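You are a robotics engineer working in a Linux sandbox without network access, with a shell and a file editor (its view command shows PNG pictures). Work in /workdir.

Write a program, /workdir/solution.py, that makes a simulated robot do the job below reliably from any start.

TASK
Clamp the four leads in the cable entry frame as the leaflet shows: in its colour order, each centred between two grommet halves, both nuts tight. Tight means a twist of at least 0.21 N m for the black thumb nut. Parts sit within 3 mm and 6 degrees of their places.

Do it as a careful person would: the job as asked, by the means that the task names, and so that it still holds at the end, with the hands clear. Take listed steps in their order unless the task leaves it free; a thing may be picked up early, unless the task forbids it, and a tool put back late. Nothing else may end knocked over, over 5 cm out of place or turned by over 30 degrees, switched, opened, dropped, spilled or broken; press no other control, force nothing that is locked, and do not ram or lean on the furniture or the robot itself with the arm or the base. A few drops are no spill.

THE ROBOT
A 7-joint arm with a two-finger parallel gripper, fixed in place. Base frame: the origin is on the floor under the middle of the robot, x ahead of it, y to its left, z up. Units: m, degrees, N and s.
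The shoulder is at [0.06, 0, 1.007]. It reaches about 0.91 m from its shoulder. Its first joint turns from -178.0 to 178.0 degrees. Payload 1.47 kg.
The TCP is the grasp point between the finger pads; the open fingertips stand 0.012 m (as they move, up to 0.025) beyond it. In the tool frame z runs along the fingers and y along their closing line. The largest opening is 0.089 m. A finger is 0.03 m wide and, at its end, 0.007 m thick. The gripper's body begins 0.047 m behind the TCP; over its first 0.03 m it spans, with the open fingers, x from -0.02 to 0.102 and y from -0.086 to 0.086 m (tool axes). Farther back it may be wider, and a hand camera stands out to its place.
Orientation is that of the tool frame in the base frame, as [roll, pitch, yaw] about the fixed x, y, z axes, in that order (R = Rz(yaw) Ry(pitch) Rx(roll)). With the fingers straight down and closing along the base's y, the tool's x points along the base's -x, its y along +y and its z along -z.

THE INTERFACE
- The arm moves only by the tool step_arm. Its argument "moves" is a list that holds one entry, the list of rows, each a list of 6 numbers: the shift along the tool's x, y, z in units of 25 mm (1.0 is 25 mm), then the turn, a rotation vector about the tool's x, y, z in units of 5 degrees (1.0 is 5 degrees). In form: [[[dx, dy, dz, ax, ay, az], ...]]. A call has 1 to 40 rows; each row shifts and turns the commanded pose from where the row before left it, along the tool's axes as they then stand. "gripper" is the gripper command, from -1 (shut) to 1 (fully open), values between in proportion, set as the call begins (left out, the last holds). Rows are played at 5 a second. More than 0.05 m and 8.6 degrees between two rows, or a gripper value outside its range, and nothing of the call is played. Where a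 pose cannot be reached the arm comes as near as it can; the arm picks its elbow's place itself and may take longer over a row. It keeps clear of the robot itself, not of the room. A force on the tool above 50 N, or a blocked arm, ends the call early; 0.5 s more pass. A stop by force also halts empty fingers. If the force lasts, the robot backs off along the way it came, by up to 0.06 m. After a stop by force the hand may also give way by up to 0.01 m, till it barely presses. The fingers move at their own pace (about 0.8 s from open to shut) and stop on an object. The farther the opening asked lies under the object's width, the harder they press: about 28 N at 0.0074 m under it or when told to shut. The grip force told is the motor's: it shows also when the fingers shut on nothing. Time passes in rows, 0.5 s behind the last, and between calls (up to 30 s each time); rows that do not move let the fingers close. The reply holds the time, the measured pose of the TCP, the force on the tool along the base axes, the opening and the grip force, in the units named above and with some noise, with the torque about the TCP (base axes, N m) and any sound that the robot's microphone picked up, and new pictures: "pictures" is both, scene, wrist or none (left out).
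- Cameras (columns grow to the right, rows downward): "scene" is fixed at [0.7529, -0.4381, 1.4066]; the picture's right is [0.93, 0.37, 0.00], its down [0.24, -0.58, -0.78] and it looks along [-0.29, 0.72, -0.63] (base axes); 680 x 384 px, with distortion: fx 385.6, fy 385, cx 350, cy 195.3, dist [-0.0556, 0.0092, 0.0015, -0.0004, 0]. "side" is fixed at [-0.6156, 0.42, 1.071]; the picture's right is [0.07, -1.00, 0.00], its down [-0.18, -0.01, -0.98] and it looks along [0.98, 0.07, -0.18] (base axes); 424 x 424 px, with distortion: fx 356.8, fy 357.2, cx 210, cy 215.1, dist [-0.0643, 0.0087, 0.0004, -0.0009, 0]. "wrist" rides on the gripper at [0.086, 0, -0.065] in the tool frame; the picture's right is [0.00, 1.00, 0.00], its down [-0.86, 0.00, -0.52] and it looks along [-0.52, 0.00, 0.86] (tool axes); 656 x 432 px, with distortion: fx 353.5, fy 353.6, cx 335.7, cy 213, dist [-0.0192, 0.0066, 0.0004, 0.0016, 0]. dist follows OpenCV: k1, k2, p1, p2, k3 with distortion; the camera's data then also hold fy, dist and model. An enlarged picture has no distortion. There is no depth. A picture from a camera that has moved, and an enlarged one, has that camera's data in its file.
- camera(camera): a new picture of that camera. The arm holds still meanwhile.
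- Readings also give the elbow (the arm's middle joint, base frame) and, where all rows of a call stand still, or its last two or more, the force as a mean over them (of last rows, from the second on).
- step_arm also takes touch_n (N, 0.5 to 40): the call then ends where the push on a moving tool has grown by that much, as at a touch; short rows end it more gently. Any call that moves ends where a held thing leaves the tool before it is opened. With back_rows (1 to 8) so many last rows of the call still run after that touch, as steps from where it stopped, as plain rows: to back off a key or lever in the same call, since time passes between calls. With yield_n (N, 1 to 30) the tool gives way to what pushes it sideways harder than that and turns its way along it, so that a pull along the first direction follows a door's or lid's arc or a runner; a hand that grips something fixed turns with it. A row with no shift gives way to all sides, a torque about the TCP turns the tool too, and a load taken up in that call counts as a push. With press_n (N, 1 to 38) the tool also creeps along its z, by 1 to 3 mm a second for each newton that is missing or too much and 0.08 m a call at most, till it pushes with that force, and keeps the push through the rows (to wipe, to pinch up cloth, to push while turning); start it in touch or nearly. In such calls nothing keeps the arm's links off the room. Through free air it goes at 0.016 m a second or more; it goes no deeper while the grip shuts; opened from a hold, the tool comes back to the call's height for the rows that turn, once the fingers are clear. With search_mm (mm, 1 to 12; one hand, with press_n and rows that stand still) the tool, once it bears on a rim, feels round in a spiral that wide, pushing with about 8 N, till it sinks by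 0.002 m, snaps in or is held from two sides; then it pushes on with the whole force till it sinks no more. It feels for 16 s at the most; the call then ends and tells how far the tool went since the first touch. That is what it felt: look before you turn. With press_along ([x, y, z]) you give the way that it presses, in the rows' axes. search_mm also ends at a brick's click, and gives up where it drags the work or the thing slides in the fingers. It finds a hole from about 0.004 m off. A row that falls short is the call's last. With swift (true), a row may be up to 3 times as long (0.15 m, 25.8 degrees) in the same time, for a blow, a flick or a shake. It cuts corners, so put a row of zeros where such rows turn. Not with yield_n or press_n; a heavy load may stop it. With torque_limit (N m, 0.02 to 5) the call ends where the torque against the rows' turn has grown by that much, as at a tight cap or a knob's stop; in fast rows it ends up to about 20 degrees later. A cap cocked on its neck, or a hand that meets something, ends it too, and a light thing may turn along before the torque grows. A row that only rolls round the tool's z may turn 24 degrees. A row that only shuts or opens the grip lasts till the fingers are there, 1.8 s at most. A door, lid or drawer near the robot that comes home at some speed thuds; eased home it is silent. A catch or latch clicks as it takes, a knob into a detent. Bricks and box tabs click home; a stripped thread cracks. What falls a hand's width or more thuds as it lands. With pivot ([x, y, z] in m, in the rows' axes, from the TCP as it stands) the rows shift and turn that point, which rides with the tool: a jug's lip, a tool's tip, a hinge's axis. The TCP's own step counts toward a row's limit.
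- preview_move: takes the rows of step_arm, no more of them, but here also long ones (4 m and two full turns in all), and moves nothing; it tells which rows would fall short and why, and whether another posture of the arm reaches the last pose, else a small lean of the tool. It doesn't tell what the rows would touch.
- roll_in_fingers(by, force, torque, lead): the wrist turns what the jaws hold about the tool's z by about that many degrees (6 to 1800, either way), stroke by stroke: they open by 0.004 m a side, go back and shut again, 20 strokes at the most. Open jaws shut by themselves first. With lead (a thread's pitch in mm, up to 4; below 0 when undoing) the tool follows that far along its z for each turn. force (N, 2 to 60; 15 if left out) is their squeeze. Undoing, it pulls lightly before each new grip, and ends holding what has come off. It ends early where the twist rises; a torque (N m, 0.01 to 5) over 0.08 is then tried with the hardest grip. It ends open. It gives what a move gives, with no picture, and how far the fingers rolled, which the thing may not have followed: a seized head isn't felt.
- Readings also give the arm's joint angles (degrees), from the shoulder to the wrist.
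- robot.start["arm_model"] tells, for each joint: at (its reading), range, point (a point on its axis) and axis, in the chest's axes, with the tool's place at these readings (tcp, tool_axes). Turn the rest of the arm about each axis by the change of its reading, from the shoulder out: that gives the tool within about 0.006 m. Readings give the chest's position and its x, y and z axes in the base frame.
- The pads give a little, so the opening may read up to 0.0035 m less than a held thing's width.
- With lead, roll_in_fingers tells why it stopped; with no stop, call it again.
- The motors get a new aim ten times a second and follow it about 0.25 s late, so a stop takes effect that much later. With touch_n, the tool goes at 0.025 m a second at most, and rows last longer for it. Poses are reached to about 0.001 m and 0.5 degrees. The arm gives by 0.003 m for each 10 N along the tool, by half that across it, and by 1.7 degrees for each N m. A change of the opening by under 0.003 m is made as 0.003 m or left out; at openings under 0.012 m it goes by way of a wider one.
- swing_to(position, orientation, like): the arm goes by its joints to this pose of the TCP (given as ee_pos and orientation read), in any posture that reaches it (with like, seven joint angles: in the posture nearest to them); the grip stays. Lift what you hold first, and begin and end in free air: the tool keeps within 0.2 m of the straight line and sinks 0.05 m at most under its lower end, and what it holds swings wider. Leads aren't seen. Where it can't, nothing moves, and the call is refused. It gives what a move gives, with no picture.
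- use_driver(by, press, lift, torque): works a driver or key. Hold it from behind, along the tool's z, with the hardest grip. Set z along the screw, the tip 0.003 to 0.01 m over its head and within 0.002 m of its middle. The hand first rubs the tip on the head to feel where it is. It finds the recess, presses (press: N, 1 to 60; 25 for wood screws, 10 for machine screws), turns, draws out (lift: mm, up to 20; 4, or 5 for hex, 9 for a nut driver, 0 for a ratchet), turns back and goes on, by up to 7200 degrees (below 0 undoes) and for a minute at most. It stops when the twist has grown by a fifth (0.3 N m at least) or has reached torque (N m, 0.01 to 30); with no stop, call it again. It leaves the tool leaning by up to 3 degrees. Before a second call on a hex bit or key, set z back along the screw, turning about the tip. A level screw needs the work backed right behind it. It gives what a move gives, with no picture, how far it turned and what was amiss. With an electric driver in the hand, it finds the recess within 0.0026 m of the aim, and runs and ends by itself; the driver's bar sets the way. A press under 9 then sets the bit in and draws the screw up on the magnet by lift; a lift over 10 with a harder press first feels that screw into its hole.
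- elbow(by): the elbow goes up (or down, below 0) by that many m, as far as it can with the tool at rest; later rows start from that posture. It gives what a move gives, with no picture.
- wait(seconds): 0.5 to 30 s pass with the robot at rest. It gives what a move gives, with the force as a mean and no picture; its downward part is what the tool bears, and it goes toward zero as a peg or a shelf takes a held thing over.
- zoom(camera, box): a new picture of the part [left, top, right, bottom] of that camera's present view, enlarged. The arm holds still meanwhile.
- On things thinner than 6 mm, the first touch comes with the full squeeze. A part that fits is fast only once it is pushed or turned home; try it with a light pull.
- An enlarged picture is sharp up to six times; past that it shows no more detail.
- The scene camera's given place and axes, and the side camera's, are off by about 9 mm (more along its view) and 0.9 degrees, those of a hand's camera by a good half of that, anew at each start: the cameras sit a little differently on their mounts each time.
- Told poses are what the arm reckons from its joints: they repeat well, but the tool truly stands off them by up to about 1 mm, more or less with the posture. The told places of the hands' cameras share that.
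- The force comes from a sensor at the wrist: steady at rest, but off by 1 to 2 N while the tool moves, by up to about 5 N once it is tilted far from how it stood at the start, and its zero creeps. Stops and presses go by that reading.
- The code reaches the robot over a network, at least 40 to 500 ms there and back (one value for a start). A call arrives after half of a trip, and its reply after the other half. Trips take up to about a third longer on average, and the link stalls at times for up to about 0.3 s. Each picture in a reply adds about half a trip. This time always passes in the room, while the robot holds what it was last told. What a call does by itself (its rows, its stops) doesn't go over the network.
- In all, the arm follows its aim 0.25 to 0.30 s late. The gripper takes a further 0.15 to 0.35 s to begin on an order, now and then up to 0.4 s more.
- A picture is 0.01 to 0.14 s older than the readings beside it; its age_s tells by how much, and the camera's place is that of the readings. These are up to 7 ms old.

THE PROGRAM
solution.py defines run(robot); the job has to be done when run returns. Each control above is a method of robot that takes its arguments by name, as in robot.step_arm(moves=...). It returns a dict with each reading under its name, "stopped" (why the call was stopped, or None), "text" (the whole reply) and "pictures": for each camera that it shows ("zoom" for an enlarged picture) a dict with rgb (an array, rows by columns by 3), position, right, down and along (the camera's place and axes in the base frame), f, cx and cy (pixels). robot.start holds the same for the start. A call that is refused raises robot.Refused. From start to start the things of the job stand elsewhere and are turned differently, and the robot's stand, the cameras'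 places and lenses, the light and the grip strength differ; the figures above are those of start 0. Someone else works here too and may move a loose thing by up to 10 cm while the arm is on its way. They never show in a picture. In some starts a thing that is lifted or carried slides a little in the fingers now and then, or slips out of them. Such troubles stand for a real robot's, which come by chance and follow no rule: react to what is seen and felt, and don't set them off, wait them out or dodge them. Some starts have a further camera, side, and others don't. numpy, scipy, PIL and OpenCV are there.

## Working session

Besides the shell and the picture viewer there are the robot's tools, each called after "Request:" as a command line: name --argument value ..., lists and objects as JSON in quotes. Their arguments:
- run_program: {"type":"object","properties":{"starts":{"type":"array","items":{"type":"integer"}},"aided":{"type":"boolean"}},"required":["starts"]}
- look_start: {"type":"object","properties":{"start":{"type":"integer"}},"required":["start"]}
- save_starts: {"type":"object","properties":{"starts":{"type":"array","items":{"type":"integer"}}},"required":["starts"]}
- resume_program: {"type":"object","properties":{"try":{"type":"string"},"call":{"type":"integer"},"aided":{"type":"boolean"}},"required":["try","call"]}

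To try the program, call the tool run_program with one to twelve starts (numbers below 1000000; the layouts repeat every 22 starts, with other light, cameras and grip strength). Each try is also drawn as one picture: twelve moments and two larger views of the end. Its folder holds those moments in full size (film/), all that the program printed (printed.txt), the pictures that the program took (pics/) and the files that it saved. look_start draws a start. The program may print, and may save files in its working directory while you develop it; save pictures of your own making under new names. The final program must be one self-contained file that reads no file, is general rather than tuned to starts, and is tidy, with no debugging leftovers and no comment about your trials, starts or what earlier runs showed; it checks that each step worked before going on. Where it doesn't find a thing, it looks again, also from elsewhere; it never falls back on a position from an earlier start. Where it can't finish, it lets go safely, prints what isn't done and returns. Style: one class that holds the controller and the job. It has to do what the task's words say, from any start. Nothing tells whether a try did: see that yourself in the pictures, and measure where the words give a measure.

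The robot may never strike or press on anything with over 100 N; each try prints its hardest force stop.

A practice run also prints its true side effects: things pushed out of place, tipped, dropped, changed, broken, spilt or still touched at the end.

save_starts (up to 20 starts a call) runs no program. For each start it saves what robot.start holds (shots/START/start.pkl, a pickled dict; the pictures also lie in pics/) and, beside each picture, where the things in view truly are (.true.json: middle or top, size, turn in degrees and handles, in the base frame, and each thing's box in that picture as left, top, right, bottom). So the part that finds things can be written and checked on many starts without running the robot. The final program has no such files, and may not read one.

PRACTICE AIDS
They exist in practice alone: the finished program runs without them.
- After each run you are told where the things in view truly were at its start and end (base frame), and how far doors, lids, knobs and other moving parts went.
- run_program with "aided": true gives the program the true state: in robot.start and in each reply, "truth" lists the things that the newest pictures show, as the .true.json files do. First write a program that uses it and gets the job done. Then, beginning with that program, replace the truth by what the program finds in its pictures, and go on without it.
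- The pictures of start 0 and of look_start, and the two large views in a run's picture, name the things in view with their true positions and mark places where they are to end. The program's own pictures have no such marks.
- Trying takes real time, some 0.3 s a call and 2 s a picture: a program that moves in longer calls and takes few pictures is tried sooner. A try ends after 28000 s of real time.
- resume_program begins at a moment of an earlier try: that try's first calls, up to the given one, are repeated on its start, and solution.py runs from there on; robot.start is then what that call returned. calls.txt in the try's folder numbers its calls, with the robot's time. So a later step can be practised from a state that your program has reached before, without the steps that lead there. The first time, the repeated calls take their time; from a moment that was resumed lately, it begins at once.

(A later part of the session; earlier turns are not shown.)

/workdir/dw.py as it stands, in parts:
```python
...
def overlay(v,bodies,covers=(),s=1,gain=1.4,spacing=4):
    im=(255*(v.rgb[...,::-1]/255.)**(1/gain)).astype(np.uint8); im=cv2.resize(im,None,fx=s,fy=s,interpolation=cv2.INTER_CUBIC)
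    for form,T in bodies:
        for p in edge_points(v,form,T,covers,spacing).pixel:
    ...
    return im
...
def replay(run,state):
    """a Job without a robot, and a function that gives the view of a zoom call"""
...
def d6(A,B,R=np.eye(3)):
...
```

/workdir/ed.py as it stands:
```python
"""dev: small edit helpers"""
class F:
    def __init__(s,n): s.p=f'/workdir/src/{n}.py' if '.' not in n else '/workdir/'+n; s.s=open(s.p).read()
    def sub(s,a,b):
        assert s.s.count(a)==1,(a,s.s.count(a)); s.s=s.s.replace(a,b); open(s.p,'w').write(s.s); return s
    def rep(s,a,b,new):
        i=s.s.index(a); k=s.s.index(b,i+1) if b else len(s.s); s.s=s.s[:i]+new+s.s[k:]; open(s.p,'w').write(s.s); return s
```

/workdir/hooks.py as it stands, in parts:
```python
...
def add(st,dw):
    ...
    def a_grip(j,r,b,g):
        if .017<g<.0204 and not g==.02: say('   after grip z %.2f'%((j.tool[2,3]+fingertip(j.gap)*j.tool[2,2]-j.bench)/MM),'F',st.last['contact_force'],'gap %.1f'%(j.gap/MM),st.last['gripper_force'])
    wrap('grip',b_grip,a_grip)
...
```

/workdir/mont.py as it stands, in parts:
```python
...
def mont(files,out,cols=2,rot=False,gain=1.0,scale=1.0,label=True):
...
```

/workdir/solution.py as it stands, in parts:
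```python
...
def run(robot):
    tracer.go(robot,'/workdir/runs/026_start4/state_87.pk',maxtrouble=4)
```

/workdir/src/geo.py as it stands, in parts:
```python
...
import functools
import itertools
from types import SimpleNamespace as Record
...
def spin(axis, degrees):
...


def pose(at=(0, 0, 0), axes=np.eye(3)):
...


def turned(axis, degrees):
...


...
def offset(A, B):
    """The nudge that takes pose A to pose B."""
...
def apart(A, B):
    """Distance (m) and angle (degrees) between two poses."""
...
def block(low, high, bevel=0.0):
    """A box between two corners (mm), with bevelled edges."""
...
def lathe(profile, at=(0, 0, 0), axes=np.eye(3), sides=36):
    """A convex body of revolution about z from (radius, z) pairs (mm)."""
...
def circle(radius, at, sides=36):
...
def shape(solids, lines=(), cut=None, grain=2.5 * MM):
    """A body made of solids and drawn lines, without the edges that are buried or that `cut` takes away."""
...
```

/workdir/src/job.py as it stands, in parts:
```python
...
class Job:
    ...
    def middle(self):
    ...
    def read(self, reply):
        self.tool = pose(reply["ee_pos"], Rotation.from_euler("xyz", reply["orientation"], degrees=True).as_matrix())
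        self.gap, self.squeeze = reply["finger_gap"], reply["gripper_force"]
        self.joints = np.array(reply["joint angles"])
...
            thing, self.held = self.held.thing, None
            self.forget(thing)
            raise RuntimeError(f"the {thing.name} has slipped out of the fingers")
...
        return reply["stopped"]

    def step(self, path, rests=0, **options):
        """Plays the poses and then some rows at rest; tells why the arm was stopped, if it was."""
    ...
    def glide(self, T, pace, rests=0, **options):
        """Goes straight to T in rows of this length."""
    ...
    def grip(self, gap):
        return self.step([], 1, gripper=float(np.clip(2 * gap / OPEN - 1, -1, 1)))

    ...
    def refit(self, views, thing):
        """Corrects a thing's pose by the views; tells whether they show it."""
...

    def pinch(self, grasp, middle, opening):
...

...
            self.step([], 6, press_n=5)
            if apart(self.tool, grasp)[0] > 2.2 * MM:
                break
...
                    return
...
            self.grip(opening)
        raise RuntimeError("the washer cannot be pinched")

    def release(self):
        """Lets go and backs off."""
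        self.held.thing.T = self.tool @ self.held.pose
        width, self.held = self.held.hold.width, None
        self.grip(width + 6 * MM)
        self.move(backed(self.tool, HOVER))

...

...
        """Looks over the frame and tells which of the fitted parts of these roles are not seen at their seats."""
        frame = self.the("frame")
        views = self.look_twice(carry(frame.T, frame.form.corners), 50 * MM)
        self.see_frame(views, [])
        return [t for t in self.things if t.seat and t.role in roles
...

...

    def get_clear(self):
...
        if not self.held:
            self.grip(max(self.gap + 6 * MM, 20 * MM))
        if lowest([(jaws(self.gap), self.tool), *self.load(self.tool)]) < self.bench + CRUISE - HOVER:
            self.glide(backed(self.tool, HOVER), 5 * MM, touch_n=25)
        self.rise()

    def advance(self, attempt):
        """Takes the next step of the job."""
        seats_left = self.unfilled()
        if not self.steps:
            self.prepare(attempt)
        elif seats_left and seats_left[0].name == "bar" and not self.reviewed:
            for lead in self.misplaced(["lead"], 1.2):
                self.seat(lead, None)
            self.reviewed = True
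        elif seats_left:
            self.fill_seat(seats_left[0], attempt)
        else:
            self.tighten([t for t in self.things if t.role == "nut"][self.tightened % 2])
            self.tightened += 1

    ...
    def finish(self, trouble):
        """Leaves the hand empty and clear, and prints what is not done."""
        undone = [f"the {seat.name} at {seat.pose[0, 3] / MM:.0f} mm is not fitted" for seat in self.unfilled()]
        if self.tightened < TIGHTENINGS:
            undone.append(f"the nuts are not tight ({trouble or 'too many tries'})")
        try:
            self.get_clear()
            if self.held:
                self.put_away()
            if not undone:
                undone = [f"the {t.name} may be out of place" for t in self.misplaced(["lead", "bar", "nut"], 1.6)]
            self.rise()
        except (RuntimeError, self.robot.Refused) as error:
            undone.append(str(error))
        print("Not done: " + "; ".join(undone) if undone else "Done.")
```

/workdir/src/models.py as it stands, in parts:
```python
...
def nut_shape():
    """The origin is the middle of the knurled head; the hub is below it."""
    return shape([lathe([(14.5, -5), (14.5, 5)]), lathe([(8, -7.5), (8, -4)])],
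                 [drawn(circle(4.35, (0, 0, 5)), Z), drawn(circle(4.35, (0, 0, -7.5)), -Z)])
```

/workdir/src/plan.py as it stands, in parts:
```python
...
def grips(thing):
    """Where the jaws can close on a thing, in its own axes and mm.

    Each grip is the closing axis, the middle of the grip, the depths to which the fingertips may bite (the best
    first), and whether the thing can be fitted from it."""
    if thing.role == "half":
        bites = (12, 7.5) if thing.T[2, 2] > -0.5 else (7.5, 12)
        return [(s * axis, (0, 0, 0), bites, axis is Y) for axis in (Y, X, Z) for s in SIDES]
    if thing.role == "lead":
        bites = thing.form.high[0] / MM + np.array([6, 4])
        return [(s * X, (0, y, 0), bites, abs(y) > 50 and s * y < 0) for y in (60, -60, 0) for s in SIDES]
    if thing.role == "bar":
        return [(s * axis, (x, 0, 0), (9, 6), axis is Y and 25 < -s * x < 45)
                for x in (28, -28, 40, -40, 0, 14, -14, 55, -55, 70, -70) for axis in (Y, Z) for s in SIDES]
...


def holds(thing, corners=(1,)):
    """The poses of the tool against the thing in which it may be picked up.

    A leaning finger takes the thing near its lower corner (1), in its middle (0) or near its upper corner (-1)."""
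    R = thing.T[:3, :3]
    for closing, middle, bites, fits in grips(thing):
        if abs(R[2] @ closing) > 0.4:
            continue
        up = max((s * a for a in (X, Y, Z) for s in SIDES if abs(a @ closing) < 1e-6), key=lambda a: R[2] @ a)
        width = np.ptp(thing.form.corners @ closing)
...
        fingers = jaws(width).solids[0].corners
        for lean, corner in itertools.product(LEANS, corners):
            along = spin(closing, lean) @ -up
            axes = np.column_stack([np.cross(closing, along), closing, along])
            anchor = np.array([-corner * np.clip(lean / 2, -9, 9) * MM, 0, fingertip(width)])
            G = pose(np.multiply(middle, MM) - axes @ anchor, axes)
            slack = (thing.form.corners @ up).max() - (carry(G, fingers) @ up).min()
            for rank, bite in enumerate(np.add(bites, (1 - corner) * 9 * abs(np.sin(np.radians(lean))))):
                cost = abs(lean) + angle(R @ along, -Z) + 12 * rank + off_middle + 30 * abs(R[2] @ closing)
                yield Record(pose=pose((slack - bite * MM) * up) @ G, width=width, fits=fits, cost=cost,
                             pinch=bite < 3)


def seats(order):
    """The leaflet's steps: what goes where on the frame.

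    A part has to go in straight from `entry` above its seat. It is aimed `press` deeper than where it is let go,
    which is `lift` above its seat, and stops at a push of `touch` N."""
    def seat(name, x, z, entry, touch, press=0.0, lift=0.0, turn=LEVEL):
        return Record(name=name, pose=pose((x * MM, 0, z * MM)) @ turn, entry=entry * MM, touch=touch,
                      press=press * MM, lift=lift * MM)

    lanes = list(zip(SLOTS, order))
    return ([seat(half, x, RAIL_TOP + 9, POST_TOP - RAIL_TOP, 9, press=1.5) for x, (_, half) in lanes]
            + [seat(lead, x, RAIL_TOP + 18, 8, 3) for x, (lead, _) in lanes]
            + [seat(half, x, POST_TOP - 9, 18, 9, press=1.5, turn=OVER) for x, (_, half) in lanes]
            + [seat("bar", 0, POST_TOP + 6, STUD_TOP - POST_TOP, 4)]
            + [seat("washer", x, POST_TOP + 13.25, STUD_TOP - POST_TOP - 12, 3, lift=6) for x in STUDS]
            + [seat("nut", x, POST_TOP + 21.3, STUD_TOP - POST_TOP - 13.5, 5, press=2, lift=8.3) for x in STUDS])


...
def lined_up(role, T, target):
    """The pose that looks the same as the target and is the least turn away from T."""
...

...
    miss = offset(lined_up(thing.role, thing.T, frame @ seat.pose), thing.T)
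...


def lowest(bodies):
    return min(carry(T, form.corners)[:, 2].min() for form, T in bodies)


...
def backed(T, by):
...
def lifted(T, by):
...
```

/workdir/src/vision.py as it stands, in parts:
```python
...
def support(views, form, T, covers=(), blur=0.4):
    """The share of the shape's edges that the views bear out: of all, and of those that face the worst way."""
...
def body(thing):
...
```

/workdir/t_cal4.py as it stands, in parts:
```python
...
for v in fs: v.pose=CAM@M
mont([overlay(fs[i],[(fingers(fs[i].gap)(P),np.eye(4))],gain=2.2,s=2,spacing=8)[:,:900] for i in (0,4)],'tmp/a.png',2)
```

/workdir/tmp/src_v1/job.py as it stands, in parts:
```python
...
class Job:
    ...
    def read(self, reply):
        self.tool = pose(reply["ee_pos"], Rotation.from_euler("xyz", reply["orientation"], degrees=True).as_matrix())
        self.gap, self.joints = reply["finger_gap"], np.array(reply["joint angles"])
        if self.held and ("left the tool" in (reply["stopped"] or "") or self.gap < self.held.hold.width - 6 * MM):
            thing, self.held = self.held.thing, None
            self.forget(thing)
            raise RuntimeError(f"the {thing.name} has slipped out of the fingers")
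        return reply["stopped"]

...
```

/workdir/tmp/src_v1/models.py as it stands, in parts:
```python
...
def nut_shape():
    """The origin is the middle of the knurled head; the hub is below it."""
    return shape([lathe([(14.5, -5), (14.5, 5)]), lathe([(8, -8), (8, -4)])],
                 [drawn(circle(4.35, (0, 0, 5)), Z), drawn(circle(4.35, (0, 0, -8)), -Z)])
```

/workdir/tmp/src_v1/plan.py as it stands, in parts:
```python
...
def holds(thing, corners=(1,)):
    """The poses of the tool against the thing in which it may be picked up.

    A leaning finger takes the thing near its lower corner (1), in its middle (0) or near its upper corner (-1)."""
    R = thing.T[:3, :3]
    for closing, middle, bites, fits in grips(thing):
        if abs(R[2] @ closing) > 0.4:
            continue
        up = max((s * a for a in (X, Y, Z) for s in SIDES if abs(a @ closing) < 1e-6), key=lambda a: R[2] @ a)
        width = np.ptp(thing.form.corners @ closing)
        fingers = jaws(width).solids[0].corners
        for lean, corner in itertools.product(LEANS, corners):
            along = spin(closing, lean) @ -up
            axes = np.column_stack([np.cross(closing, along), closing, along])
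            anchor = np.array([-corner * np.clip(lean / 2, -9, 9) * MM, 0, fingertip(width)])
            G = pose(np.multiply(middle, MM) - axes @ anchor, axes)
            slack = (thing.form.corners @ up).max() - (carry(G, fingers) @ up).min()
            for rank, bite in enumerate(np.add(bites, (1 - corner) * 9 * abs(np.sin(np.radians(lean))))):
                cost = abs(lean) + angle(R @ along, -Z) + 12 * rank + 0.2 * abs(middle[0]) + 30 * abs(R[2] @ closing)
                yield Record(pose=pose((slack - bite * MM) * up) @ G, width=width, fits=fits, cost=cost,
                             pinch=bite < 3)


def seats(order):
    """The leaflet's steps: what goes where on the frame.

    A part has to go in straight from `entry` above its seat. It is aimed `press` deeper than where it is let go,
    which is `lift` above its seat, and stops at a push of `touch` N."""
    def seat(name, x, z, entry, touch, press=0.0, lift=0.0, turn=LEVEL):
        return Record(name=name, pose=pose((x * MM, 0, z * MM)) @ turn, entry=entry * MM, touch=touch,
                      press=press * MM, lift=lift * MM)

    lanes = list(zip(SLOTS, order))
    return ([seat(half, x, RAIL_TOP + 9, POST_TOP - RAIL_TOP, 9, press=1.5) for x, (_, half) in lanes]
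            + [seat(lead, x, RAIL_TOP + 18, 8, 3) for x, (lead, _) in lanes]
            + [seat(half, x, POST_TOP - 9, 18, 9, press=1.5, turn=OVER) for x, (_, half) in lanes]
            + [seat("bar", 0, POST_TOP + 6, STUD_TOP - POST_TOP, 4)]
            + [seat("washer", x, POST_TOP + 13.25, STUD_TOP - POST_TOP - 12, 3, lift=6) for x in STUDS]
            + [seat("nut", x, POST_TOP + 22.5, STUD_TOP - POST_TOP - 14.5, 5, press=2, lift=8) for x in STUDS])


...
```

```bash
cd /workdir; cat runs/032*/log.txt | cut -c1-150
```

```text
c94 t134 refit 2 tray r74 a16 z-0.3 t0 g1.54 d -0.37 -0.57 0.22 -0.08 -0.03 -0.26
c94 t134 refit 2 washer r69 a22 z7.0 t0 g1.56 d -0.17 -0.07 0.31 2.89 -4.91 -0.02
c94 t134 plan washer 0.5s lean 0/0 extra 12 cost 25 pinch 1 at [ 0.   0.  -1.3]
c103 t151    after grip z 6.07 F [-0.5, -0.6, 6.2] gap 19.1 14.1
c108 t160    after grip z 6.29 F [-0.2, 0.6, 5.0] gap 20.8 22.2
c109 t162 !STOP step_arm stopped in row 3: the held thing left the tool
c109 t162 !TROUBLE move stopped in row 3: the held thing left the tool
c109 t162 !recover 0
c118 t174 !find_frame d 0.29 0.04 -0.23 0.01 0.00 0.09
c124 t180 refit 2 tray r74 a16 z-0.1 t0 g1.53 d -0.00 -0.16 0.15 -0.09 -0.01 0.02
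c124 t180 refit 2 washer r69 a21 z7.2 t0 g1.55 d -0.02 -1.62 -0.36 0.01 0.26 0.00
c124 t180 plan washer 0.9s lean 0/0 extra 12 cost 24 pinch 1 at [ 0.   0.  -1.3]
c133 t197    after grip z 6.19 F [-0.7, 0.5, 5.3] gap 20.8 11.1
c138 t207    after grip z 6.08 F [-0.4, -0.3, 5.1] gap 20.1 9.5
c143 t215    after grip z 6.08 F [-1.0, -0.5, 5.7] gap 20.5 9.6
c148 t226 !STOP step_arm stopped in row 1: the held thing left the tool
c148 t226    after grip z 6.09 F [0.1, 0.2, 1.2] gap 20.8 1.5
c150 t230 !STOP step_arm stopped in row 1: the held thing left the tool
c150 t230    after grip z 8.77 F [0.2, -0.1, 0.4] gap 17.5 0.0
c155 t238    after grip z 6.17 F [-0.6, 0.1, 6.7] gap 19.5 8.8
c160 t247    after grip z 6.29 F [0.1, 0.2, 5.0] gap 20.8 22.7
c161 t249 !STOP step_arm stopped in row 3: the held thing left the tool
c161 t249 !TROUBLE move stopped in row 3: the held thing left the tool
c161 t249 !recover 1
c170 t262 !find_frame d 0.26 -0.12 -0.16 -0.11 -0.13 0.03
c176 t270 refit 2 tray r74 a16 z-0.0 t0 g1.53 d -0.19 0.88 0.11 0.01 0.07 -0.03
c176 t270 refit 2 washer r69 a17 z16.0 t1 g1.52 d -0.30 -0.01 0.22 5.07 0.88 0.06
c176 t270 refit 2 washer r69 a21 z7.1 t0 g1.55 d -0.91 -0.11 -0.15 0.00 0.20 0.00
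c176 t270 plan washer 0.4s lean 0/0 extra 12 cost 25 pinch 1 at [ 0.   0.  -1.3]
c185 t288 !STOP step_arm stopped in row 1: the held thing left the tool
c185 t288    after grip z 6.38 F [-0.4, -0.2, 1.4] gap 20.1 0.9
c187 t292 !STOP step_arm stopped in row 1: the held thing left the tool
c187 t292    after grip z 8.87 F [0.1, -0.5, 0.1] gap 17.5 0.2
c192 t301    after grip z 6.17 F [-0.5, -0.9, 5.4] gap 19.1 8.2
c197 t309    after grip z 6.09 F [-2.8, -1.4, 6.3] gap 20.8 0.9
c199 t312    after grip z 6.28 F [0.1, 0.0, 0.5] gap 20.5 17.1
c200 t312 !STOP step_arm stopped in row 1: the held thing left the tool
c200 t312 !TROUBLE move stopped in row 1: the held thing left the tool
c200 t312 !recover 2
c209 t327 !find_frame d -0.27 0.17 0.02 0.09 0.05 -0.08
c209 t327 !survey 0
c236 t360 !find_frame d 0.60 0.06 -0.13 -0.02 -0.03 0.21
c236 t360 !found [] missing []
c242 t381 refit 2 tray r74 a16 z-0.5 t0 g1.57 d -0.70 -0.80 0.05 0.19 -0.07 -0.47
c242 t381 refit 2 washer r69 a22 z7.2 t0 g1.51 d -0.04 0.00 0.20 1.64 -7.55 -0.02
c242 t381 plan washer 0.5s lean 0/0 extra 12 cost 25 pinch 1 at [ 0.   0.  -1.3]
c251 t398    after grip z 6.19 F [-1.0, 0.6, 5.6] gap 20.8 10.9
c256 t408    after grip z 5.98 F [-0.3, -0.4, 5.6] gap 20.1 0.1
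c258 t411    after grip z 6.07 F [0.1, 0.0, 0.3] gap 19.5 17.5
c259 t413 picked d -0.01 -0.23 0.21 -0.02 -0.35 -0.00 gap 19.5
c263 t418 load washer -1.27 0.01 0.46 0.04 0.14 0.02 s0.73 w0.69 gap 19.5
c263 t418 frame d -0.39 -0.29 0.84 0.05 0.09 -0.25 z 0.56 s0.68 w0.67
c266 t421 load washer 0.11 0.00 -0.10 -0.05 0.07 0.18 s0.73 w0.70 gap 19.5
c266 t421 frame d -0.25 -0.08 -0.16 -0.01 0.03 -0.04 z 0.40 s0.71 w0.71
c268 t425 release at [-101.1   -0.3   75.7] F [-0.1  0.1  0.1] M [ -2.  -1. -10.]
c272 t429 frame d 0.00 0.09 -0.03 0.00 -0.05 0.08 z 0.38 s0.72 w0.71
c272 t429 refit 1 washer r53 a47 z69.5 t0 g1.61 d 0.22 -0.50 -0.18 -0.20 0.04 0.00
c272 t429 SEAT washer -0.25 -0.40 -0.07 -0.07 0.24 0.00
c279 t437 refit 2 tray r74 a16 z-0.4 t0 g1.52 d 0.08 -0.34 0.16 -0.09 0.02 0.01
c279 t437 refit 2 nut r72 a14 z12.6 t1 g1.41 d 0.17 -0.61 -1.66 1.33 1.24 -0.00
c279 t437 refit 2 washer r69 a17 z15.8 t0 g1.54 d -0.21 0.14 2.03 12.31 -9.21 0.02
c279 t437 plan washer 1.2s lean 8/8 extra 12 cost 28 pinch 0 at [-2.8 -2.8 -3.1]
c288 t457 picked d 0.05 -0.19 0.59 -0.39 0.12 -0.00 gap 19.5
c292 t463 load washer -0.52 0.01 0.38 -0.48 -0.31 -0.01 s0.71 w0.67 gap 19.5
c292 t463 frame d 0.16 0.42 -0.36 0.02 0.01 0.02 z 0.02 s0.68 w0.62
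c295 t466 load washer 0.05 -0.01 -0.10 -0.01 0.06 0.03 s0.72 w0.67 gap 19.5
c295 t466 frame d -0.10 -0.20 0.34 -0.03 -0.01 0.02 z 0.36 s0.68 w0.63
c300 t474 release at [101.1   0.5  74.9] F [-0.  -0.  -0.1] M [ 5. -8. 20.]
c304 t479 frame d 0.05 -0.10 0.04 0.03 -0.05 0.02 z 0.40 s0.69 w0.65
c304 t479 refit 1 washer r73 a50 z70.1 t1 g1.69 d 0.12 0.29 0.41 0.27 -0.42 -0.00
c304 t479 SEAT washer 0.32 0.16 0.29 -0.25 -0.40 -0.00
c311 t487 !refit failed 2 tray r74 a16 z-0.4 t0 g0.00 d 0.00 0.00 0.00 0.00 0.00 0.00
c311 t487 refit 2 nut r72 a14 z13.1 t1 g1.51 d -0.27 0.37 0.47 -0.23 -0.34 -0.00
c311 t487 plan nut 0.1s lean 7/8 extra 12 cost 18 pinch 0 at [-4.   0.  -2.3]
c320 t503 picked d -0.93 0.60 -0.36 -0.72 -0.73 0.00 gap 30.0
c324 t508 load nut 0.18 0.04 -0.85 0.02 -0.06 -0.37 s0.63 w0.56 gap 30.0
c324 t508 frame d 0.04 -0.25 0.15 -0.02 0.07 0.02 z 0.55 s0.68 w0.64
c327 t511 load nut 0.25 -0.05 -0.26 -0.56 0.43 -0.38 s0.62 w0.56 gap 30.0
c327 t511 frame d 0.19 0.27 -0.12 -0.02 0.03 0.01 z 0.44 s0.68 w0.65
c332 t519 STOP step_arm stopped in row 4: touch
c332 t519    at [-101.3    0.6   91. ] F [-0.4 -0.   0.3] M [ 7. 18. 10.]
c337 t527 STOP step_arm stopped in row 5: touch
c337 t527    at [-102.3    0.3   85.7] F [-0.1  0.   0.4] M [  0.  33. -10.]
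c337 t527 release at [-102.3    0.3   85.7] F [-0.1  0.   0.4] M [  0.  33. -10.]
c341 t531 frame d -0.26 -0.16 -0.20 0.01 0.01 -0.08 z 0.24 s0.68 w0.68
c341 t531 refit 1 nut r52 a47 z85.8 t1 g1.69 d -0.70 -0.86 -1.13 0.39 -0.38 -0.00
c341 t531 SEAT nut -0.86 0.18 7.05 -0.13 -0.54 0.00
c347 t540 refit 2 tray r74 a16 z-0.0 t0 g1.56 d 0.49 0.98 0.35 0.01 0.02 -0.09
c347 t540 refit 2 nut r78 a10 z12.5 t1 g1.48 d 0.10 -0.50 -1.92 -2.25 1.95 0.03
c347 t540 !plan nut 0.8s lean 24/24 extra 12 cost 50 pinch 0 at [-2.1 -7.9  1.3]
c356 t557 picked d -0.72 -0.34 -0.54 -0.20 -0.45 -0.00 gap 30.0
c360 t563 load nut 0.95 0.06 -1.12 -0.30 1.13 -0.13 s0.58 w0.52 gap 30.0
c360 t563 frame d -0.12 0.49 0.04 -0.02 0.01 -0.02 z 0.28 s0.66 w0.64
c363 t566 load nut -0.05 0.06 0.05 -0.04 -0.15 -0.04 s0.56 w0.51 gap 30.0
c363 t566 frame d 0.04 0.13 -0.07 -0.00 -0.02 -0.10 z 0.21 s0.65 w0.65
c365 t570 release at [100.8  -0.1  85.4] F [-0.9 -0.2  1.9] M [25.  6. 20.]
c369 t574 frame d 0.23 -0.41 0.37 0.00 0.05 0.31 z 0.58 s0.66 w0.66
c369 t574 refit 1 nut r72 a50 z85.6 t1 g1.68 d -0.26 -0.32 -1.17 0.84 -0.47 -0.00
c369 t574 SEAT nut -0.71 -0.08 6.55 0.05 -1.01 -0.00
c369 t574 tighten
c374 t579 frame d -0.02 -0.02 -0.35 -0.01 -0.04 -0.08 z 0.23 s0.70 w0.66
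c380 t654 roll 1090.0 7 [0.4165, 0.3861, 0.8442] 174.9 [0.01, 0.02, 0.01]
c381 t719 roll 900.0 6 [0.4163, 0.3861, 0.842] 175.5 [0.0, 0.04, 0.01]
c382 t746 STOP roll_in_fingers the twist at the wrist rose to the torque asked for
c382 t746 roll 133.0 3 [0.4164, 0.3865, 0.8415] 121.7 [0.02, 0.0, 0.01]
c389 t754 frame d -0.03 0.11 0.06 0.09 -0.04 0.02 z 0.30 s0.69 w0.69
c389 t754 refit 2 nut r53 a47 z76.9 t0 g1.31 d 0.00 -0.14 -1.79 -0.28 -0.12 -0.00
c389 t754 SEAT nut -0.03 -0.03 -1.79 -0.34 0.21 0.00
c389 t754 tighten
c394 t761 frame d -0.34 -0.26 0.12 -0.04 0.10 0.05 z 0.41 s0.64 w0.60
c400 t836 roll 1060.0 7 [0.5217, 0.5566, 0.8419] 156.8 [0.07, -0.03, 0.01]
c401 t899 roll 900.0 6 [0.5215, 0.5575, 0.8385] 158.1 [0.02, -0.02, 0.0]
c402 t934 STOP roll_in_fingers the twist at the wrist rose to the torque asked for
c402 t934 roll 206.0 4 [0.5226, 0.5573, 0.8366] -30.0 [0.06, -0.01, 0.01]
c410 t944 frame d 0.22 0.49 -0.51 0.02 -0.08 0.11 z -0.10 s0.68 w0.67
c410 t944 refit 2 nut r72 a50 z76.8 t0 g1.37 d -0.50 0.39 -2.02 -0.23 -0.24 0.00
c410 t944 SEAT nut -0.04 -0.03 -1.65 -0.35 0.15 0.00
c410 t944 tighten
c415 t949 frame d -0.14 -0.01 0.52 -0.04 -0.02 0.03 z 0.42 s0.70 w0.66
c421 t970 STOP roll_in_fingers the twist at the wrist rose to the torque asked for
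c421 t970 roll 1.0 2 [0.4151, 0.3852, 0.8393] 3.6 [0.01, 0.02, 0.01]
c428 t978 frame d 0.22 0.07 -0.14 0.06 0.00 -0.04 z 0.28 s0.69 w0.69
c428 t978 refit 2 nut r53 a47 z77.0 t0 g1.33 d 0.03 0.23 -1.80 -0.50 0.11 0.00
c428 t978 SEAT nut -0.01 0.04 -1.67 -0.23 0.48 0.00
c435 t987 frame d 0.13 -0.26 -0.35 -0.10 -0.00 0.04 z -0.08 s0.70 w0.63
c435 t987 refit 2 bar r62 a49 z60.3 t0 g1.47 d 0.19 -0.11 -1.93 0.59 0.58 0.01
c435 t987 refit 2 nut r52 a47 z76.8 t3 g1.52 d 0.22 -1.86 0.12 1.80 3.14 -0.03
c435 t987 refit 2 nut r72 a50 z79.6 t1 g1.49 d -0.01 -0.22 2.78 -0.61 -0.33 -0.00
```

```bash
cd /workdir
python3 - <<'E'
from ed import F
j=F('job')
j.rep("    def pinch(","    def release(self):",'''    def pinch(self, grasp, middle, opening):
        """Takes a washer that lies flat with the very ends of the pads.

        Its rim has high spots that would spring out, so it is tried lightly and turned till the jaws shut far enough."""
        for _ in range(10):
            self.glide(backed(grasp, 2.5 * MM), 5 * MM, touch_n=12)
            self.step([], 6, press_n=5)
            if apart(self.tool, grasp)[0] > 2.2 * MM:
                break
            if not self.grip(20.3 * MM) and self.gap < 20.3 * MM:
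                self.grip(17.3 * MM)
                if 18.6 * MM < self.gap < 19.7 * MM and self.squeeze > 5:
                    return
            turn = 22.5 - np.degrees(np.arccos(np.clip(self.gap / (21 * MM), 0.95, 0.995)))
            self.glide(lifted(pose(middle) @ turned(Z, turn) @ pose(-middle) @ self.tool, 2.5 * MM), 5 * MM, touch_n=12)
            self.grip(opening)
        raise RuntimeError("the washer cannot be pinched")

''')
j.sub("        self.step([], 1, gripper=","        return self.step([], 1, gripper=")
j.sub('''        if self.held and ("left the tool" in (reply["stopped"] or "") or self.gap < self.held.hold.width - 6 * MM):''','''        if self.held and (self.squeeze < 2 or self.gap < self.held.hold.width - 6 * MM):''')
j.sub('''        return reply["stopped"]

    def step(''','''        if self.held and "left the tool" in (reply["stopped"] or ""):
            raise RuntimeError(reply["stopped"])
        return reply["stopped"]

    def step(''')
j.sub('''    def get_clear(self):
        if not self.held:''','''    def get_clear(self):
        """Frees the hand, unless it still holds something, and raises it."""
        with contextlib.suppress(RuntimeError):
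            self.step([], 3)
        if not self.held:''')
j.sub("and not (self.refit(views, t) and sits(t, t.seat, frame.T))]","and not (self.refit(views, t) and sits(t, t.seat, frame.T, slack))]").sub("def misplaced(self, roles):","def misplaced(self, roles, slack):")
j.sub('self.misplaced(["lead"])','self.misplaced(["lead"], 1.2)').sub('self.misplaced(["lead", "bar", "nut"])','self.misplaced(["lead", "bar", "nut"], 1.6)')
F('geo').sub("import functools\n","import contextlib\nimport functools\n")
p=F('plan')
p.rep("def sits(","def lowest(",'''def sits(thing, seat, frame, slack=1):
    """Whether a thing lies at its seat; a nut may stand as high over it as where it is let go."""
    miss = offset(lined_up(thing.role, thing.T, frame @ seat.pose), thing.T)
    near, straight = 2 * MM * slack, (8 if thing.role in ("washer", "nut") else 4) * slack
    return (np.linalg.norm(miss[:2]) < near and -near < miss[2] < near + seat.lift * (thing.role == "nut")
            and np.degrees(np.linalg.norm(miss[3:])) < straight)


''')
p.sub('seat("nut", x, POST_TOP + 22.5, STUD_TOP - POST_TOP - 14.5, 5, press=2, lift=8)','seat("nut", x, POST_TOP + 21.3, STUD_TOP - POST_TOP - 13.5, 5, press=2, lift=8.3)')
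p.rep("    around = [spin","def holds(",'''    around = [spin(Z, a) for a in range(0, 360, 15)]
    return [(R @ Y, R @ X * aside, (6, 4, 2.5) if thing.role == "washer" else (9, 7), True)
            for R in around for aside in (0, 7, -7)]


''')
p.sub('''        width = np.ptp(thing.form.corners @ closing)
''','''        width = np.ptp(thing.form.corners @ closing)
        off_middle = 0.2 * abs(middle[0]) if thing.role in ("bar", "lead") else 5 * np.linalg.norm(middle)
''').sub("0.2 * abs(middle[0]) + 30","off_middle + 30")
F('models').sub("lathe([(8, -8), (8, -4)])","lathe([(8, -7.5), (8, -4)])").sub("circle(4.35, (0, 0, -8))","circle(4.35, (0, 0, -7.5))")
h=F('hooks.py'); h.sub("if .018<g<.0204 and not g==.02:","if .017<g<.0204 and not g==.02:")
E
cat > t_a.py <<'E'
from dw import *
j,at,cs=replay('026_start4',182)
R=j.the('rack')
def rack(L,W,h,ry,rw,rl,top):
    solids=[block((-L,-W,0),(L,W,h),0.8)]
    for y in (-ry,ry):
        solids.append(block((-rl,y-rw,3),(rl,y+rw,18),0.8))
        solids+=[block((x+s*7,y-rw-.2,15),(x+s*12.5,y+rw+.2,top),0.8) for x in (-75,-25,25,75) for s in SIDES]
    return shape(solids)
cov=[body(t) for t in j.things if t.role=='lead']
ims=[]
for pair in ((120,123),(126,129),(179,182)):
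    vs=[at(c) for c in pair]
    T=fit(vs,R.form,R.T,(4,4,.5,.1,.1,2),(3,2,*FINER),cov); print(pair,support(vs,R.form,T,cov),d6(R.T,T))
    if pair[0]>120: ims+=[overlay(v,[(R.form,T)],cov,gain=1.6) for v in vs]
mont(ims[:2],'tmp/a.png')
E
python3 t_a.py
```

```text
(120, 123) (np.float64(0.5683176925782131), np.float64(0.5609308004153984)) 1.00 1.53 -0.24 0.00 -0.03 -0.35
(126, 129) (np.float64(0.5412463847513832), np.float64(0.5331610819919318)) 1.37 0.90 -0.27 0.00 0.05 -0.40
(179, 182) (np.float64(0.4902476265827103), np.float64(0.47182684922901275)) -0.07 0.67 0.45 -0.11 0.37 0.34
```

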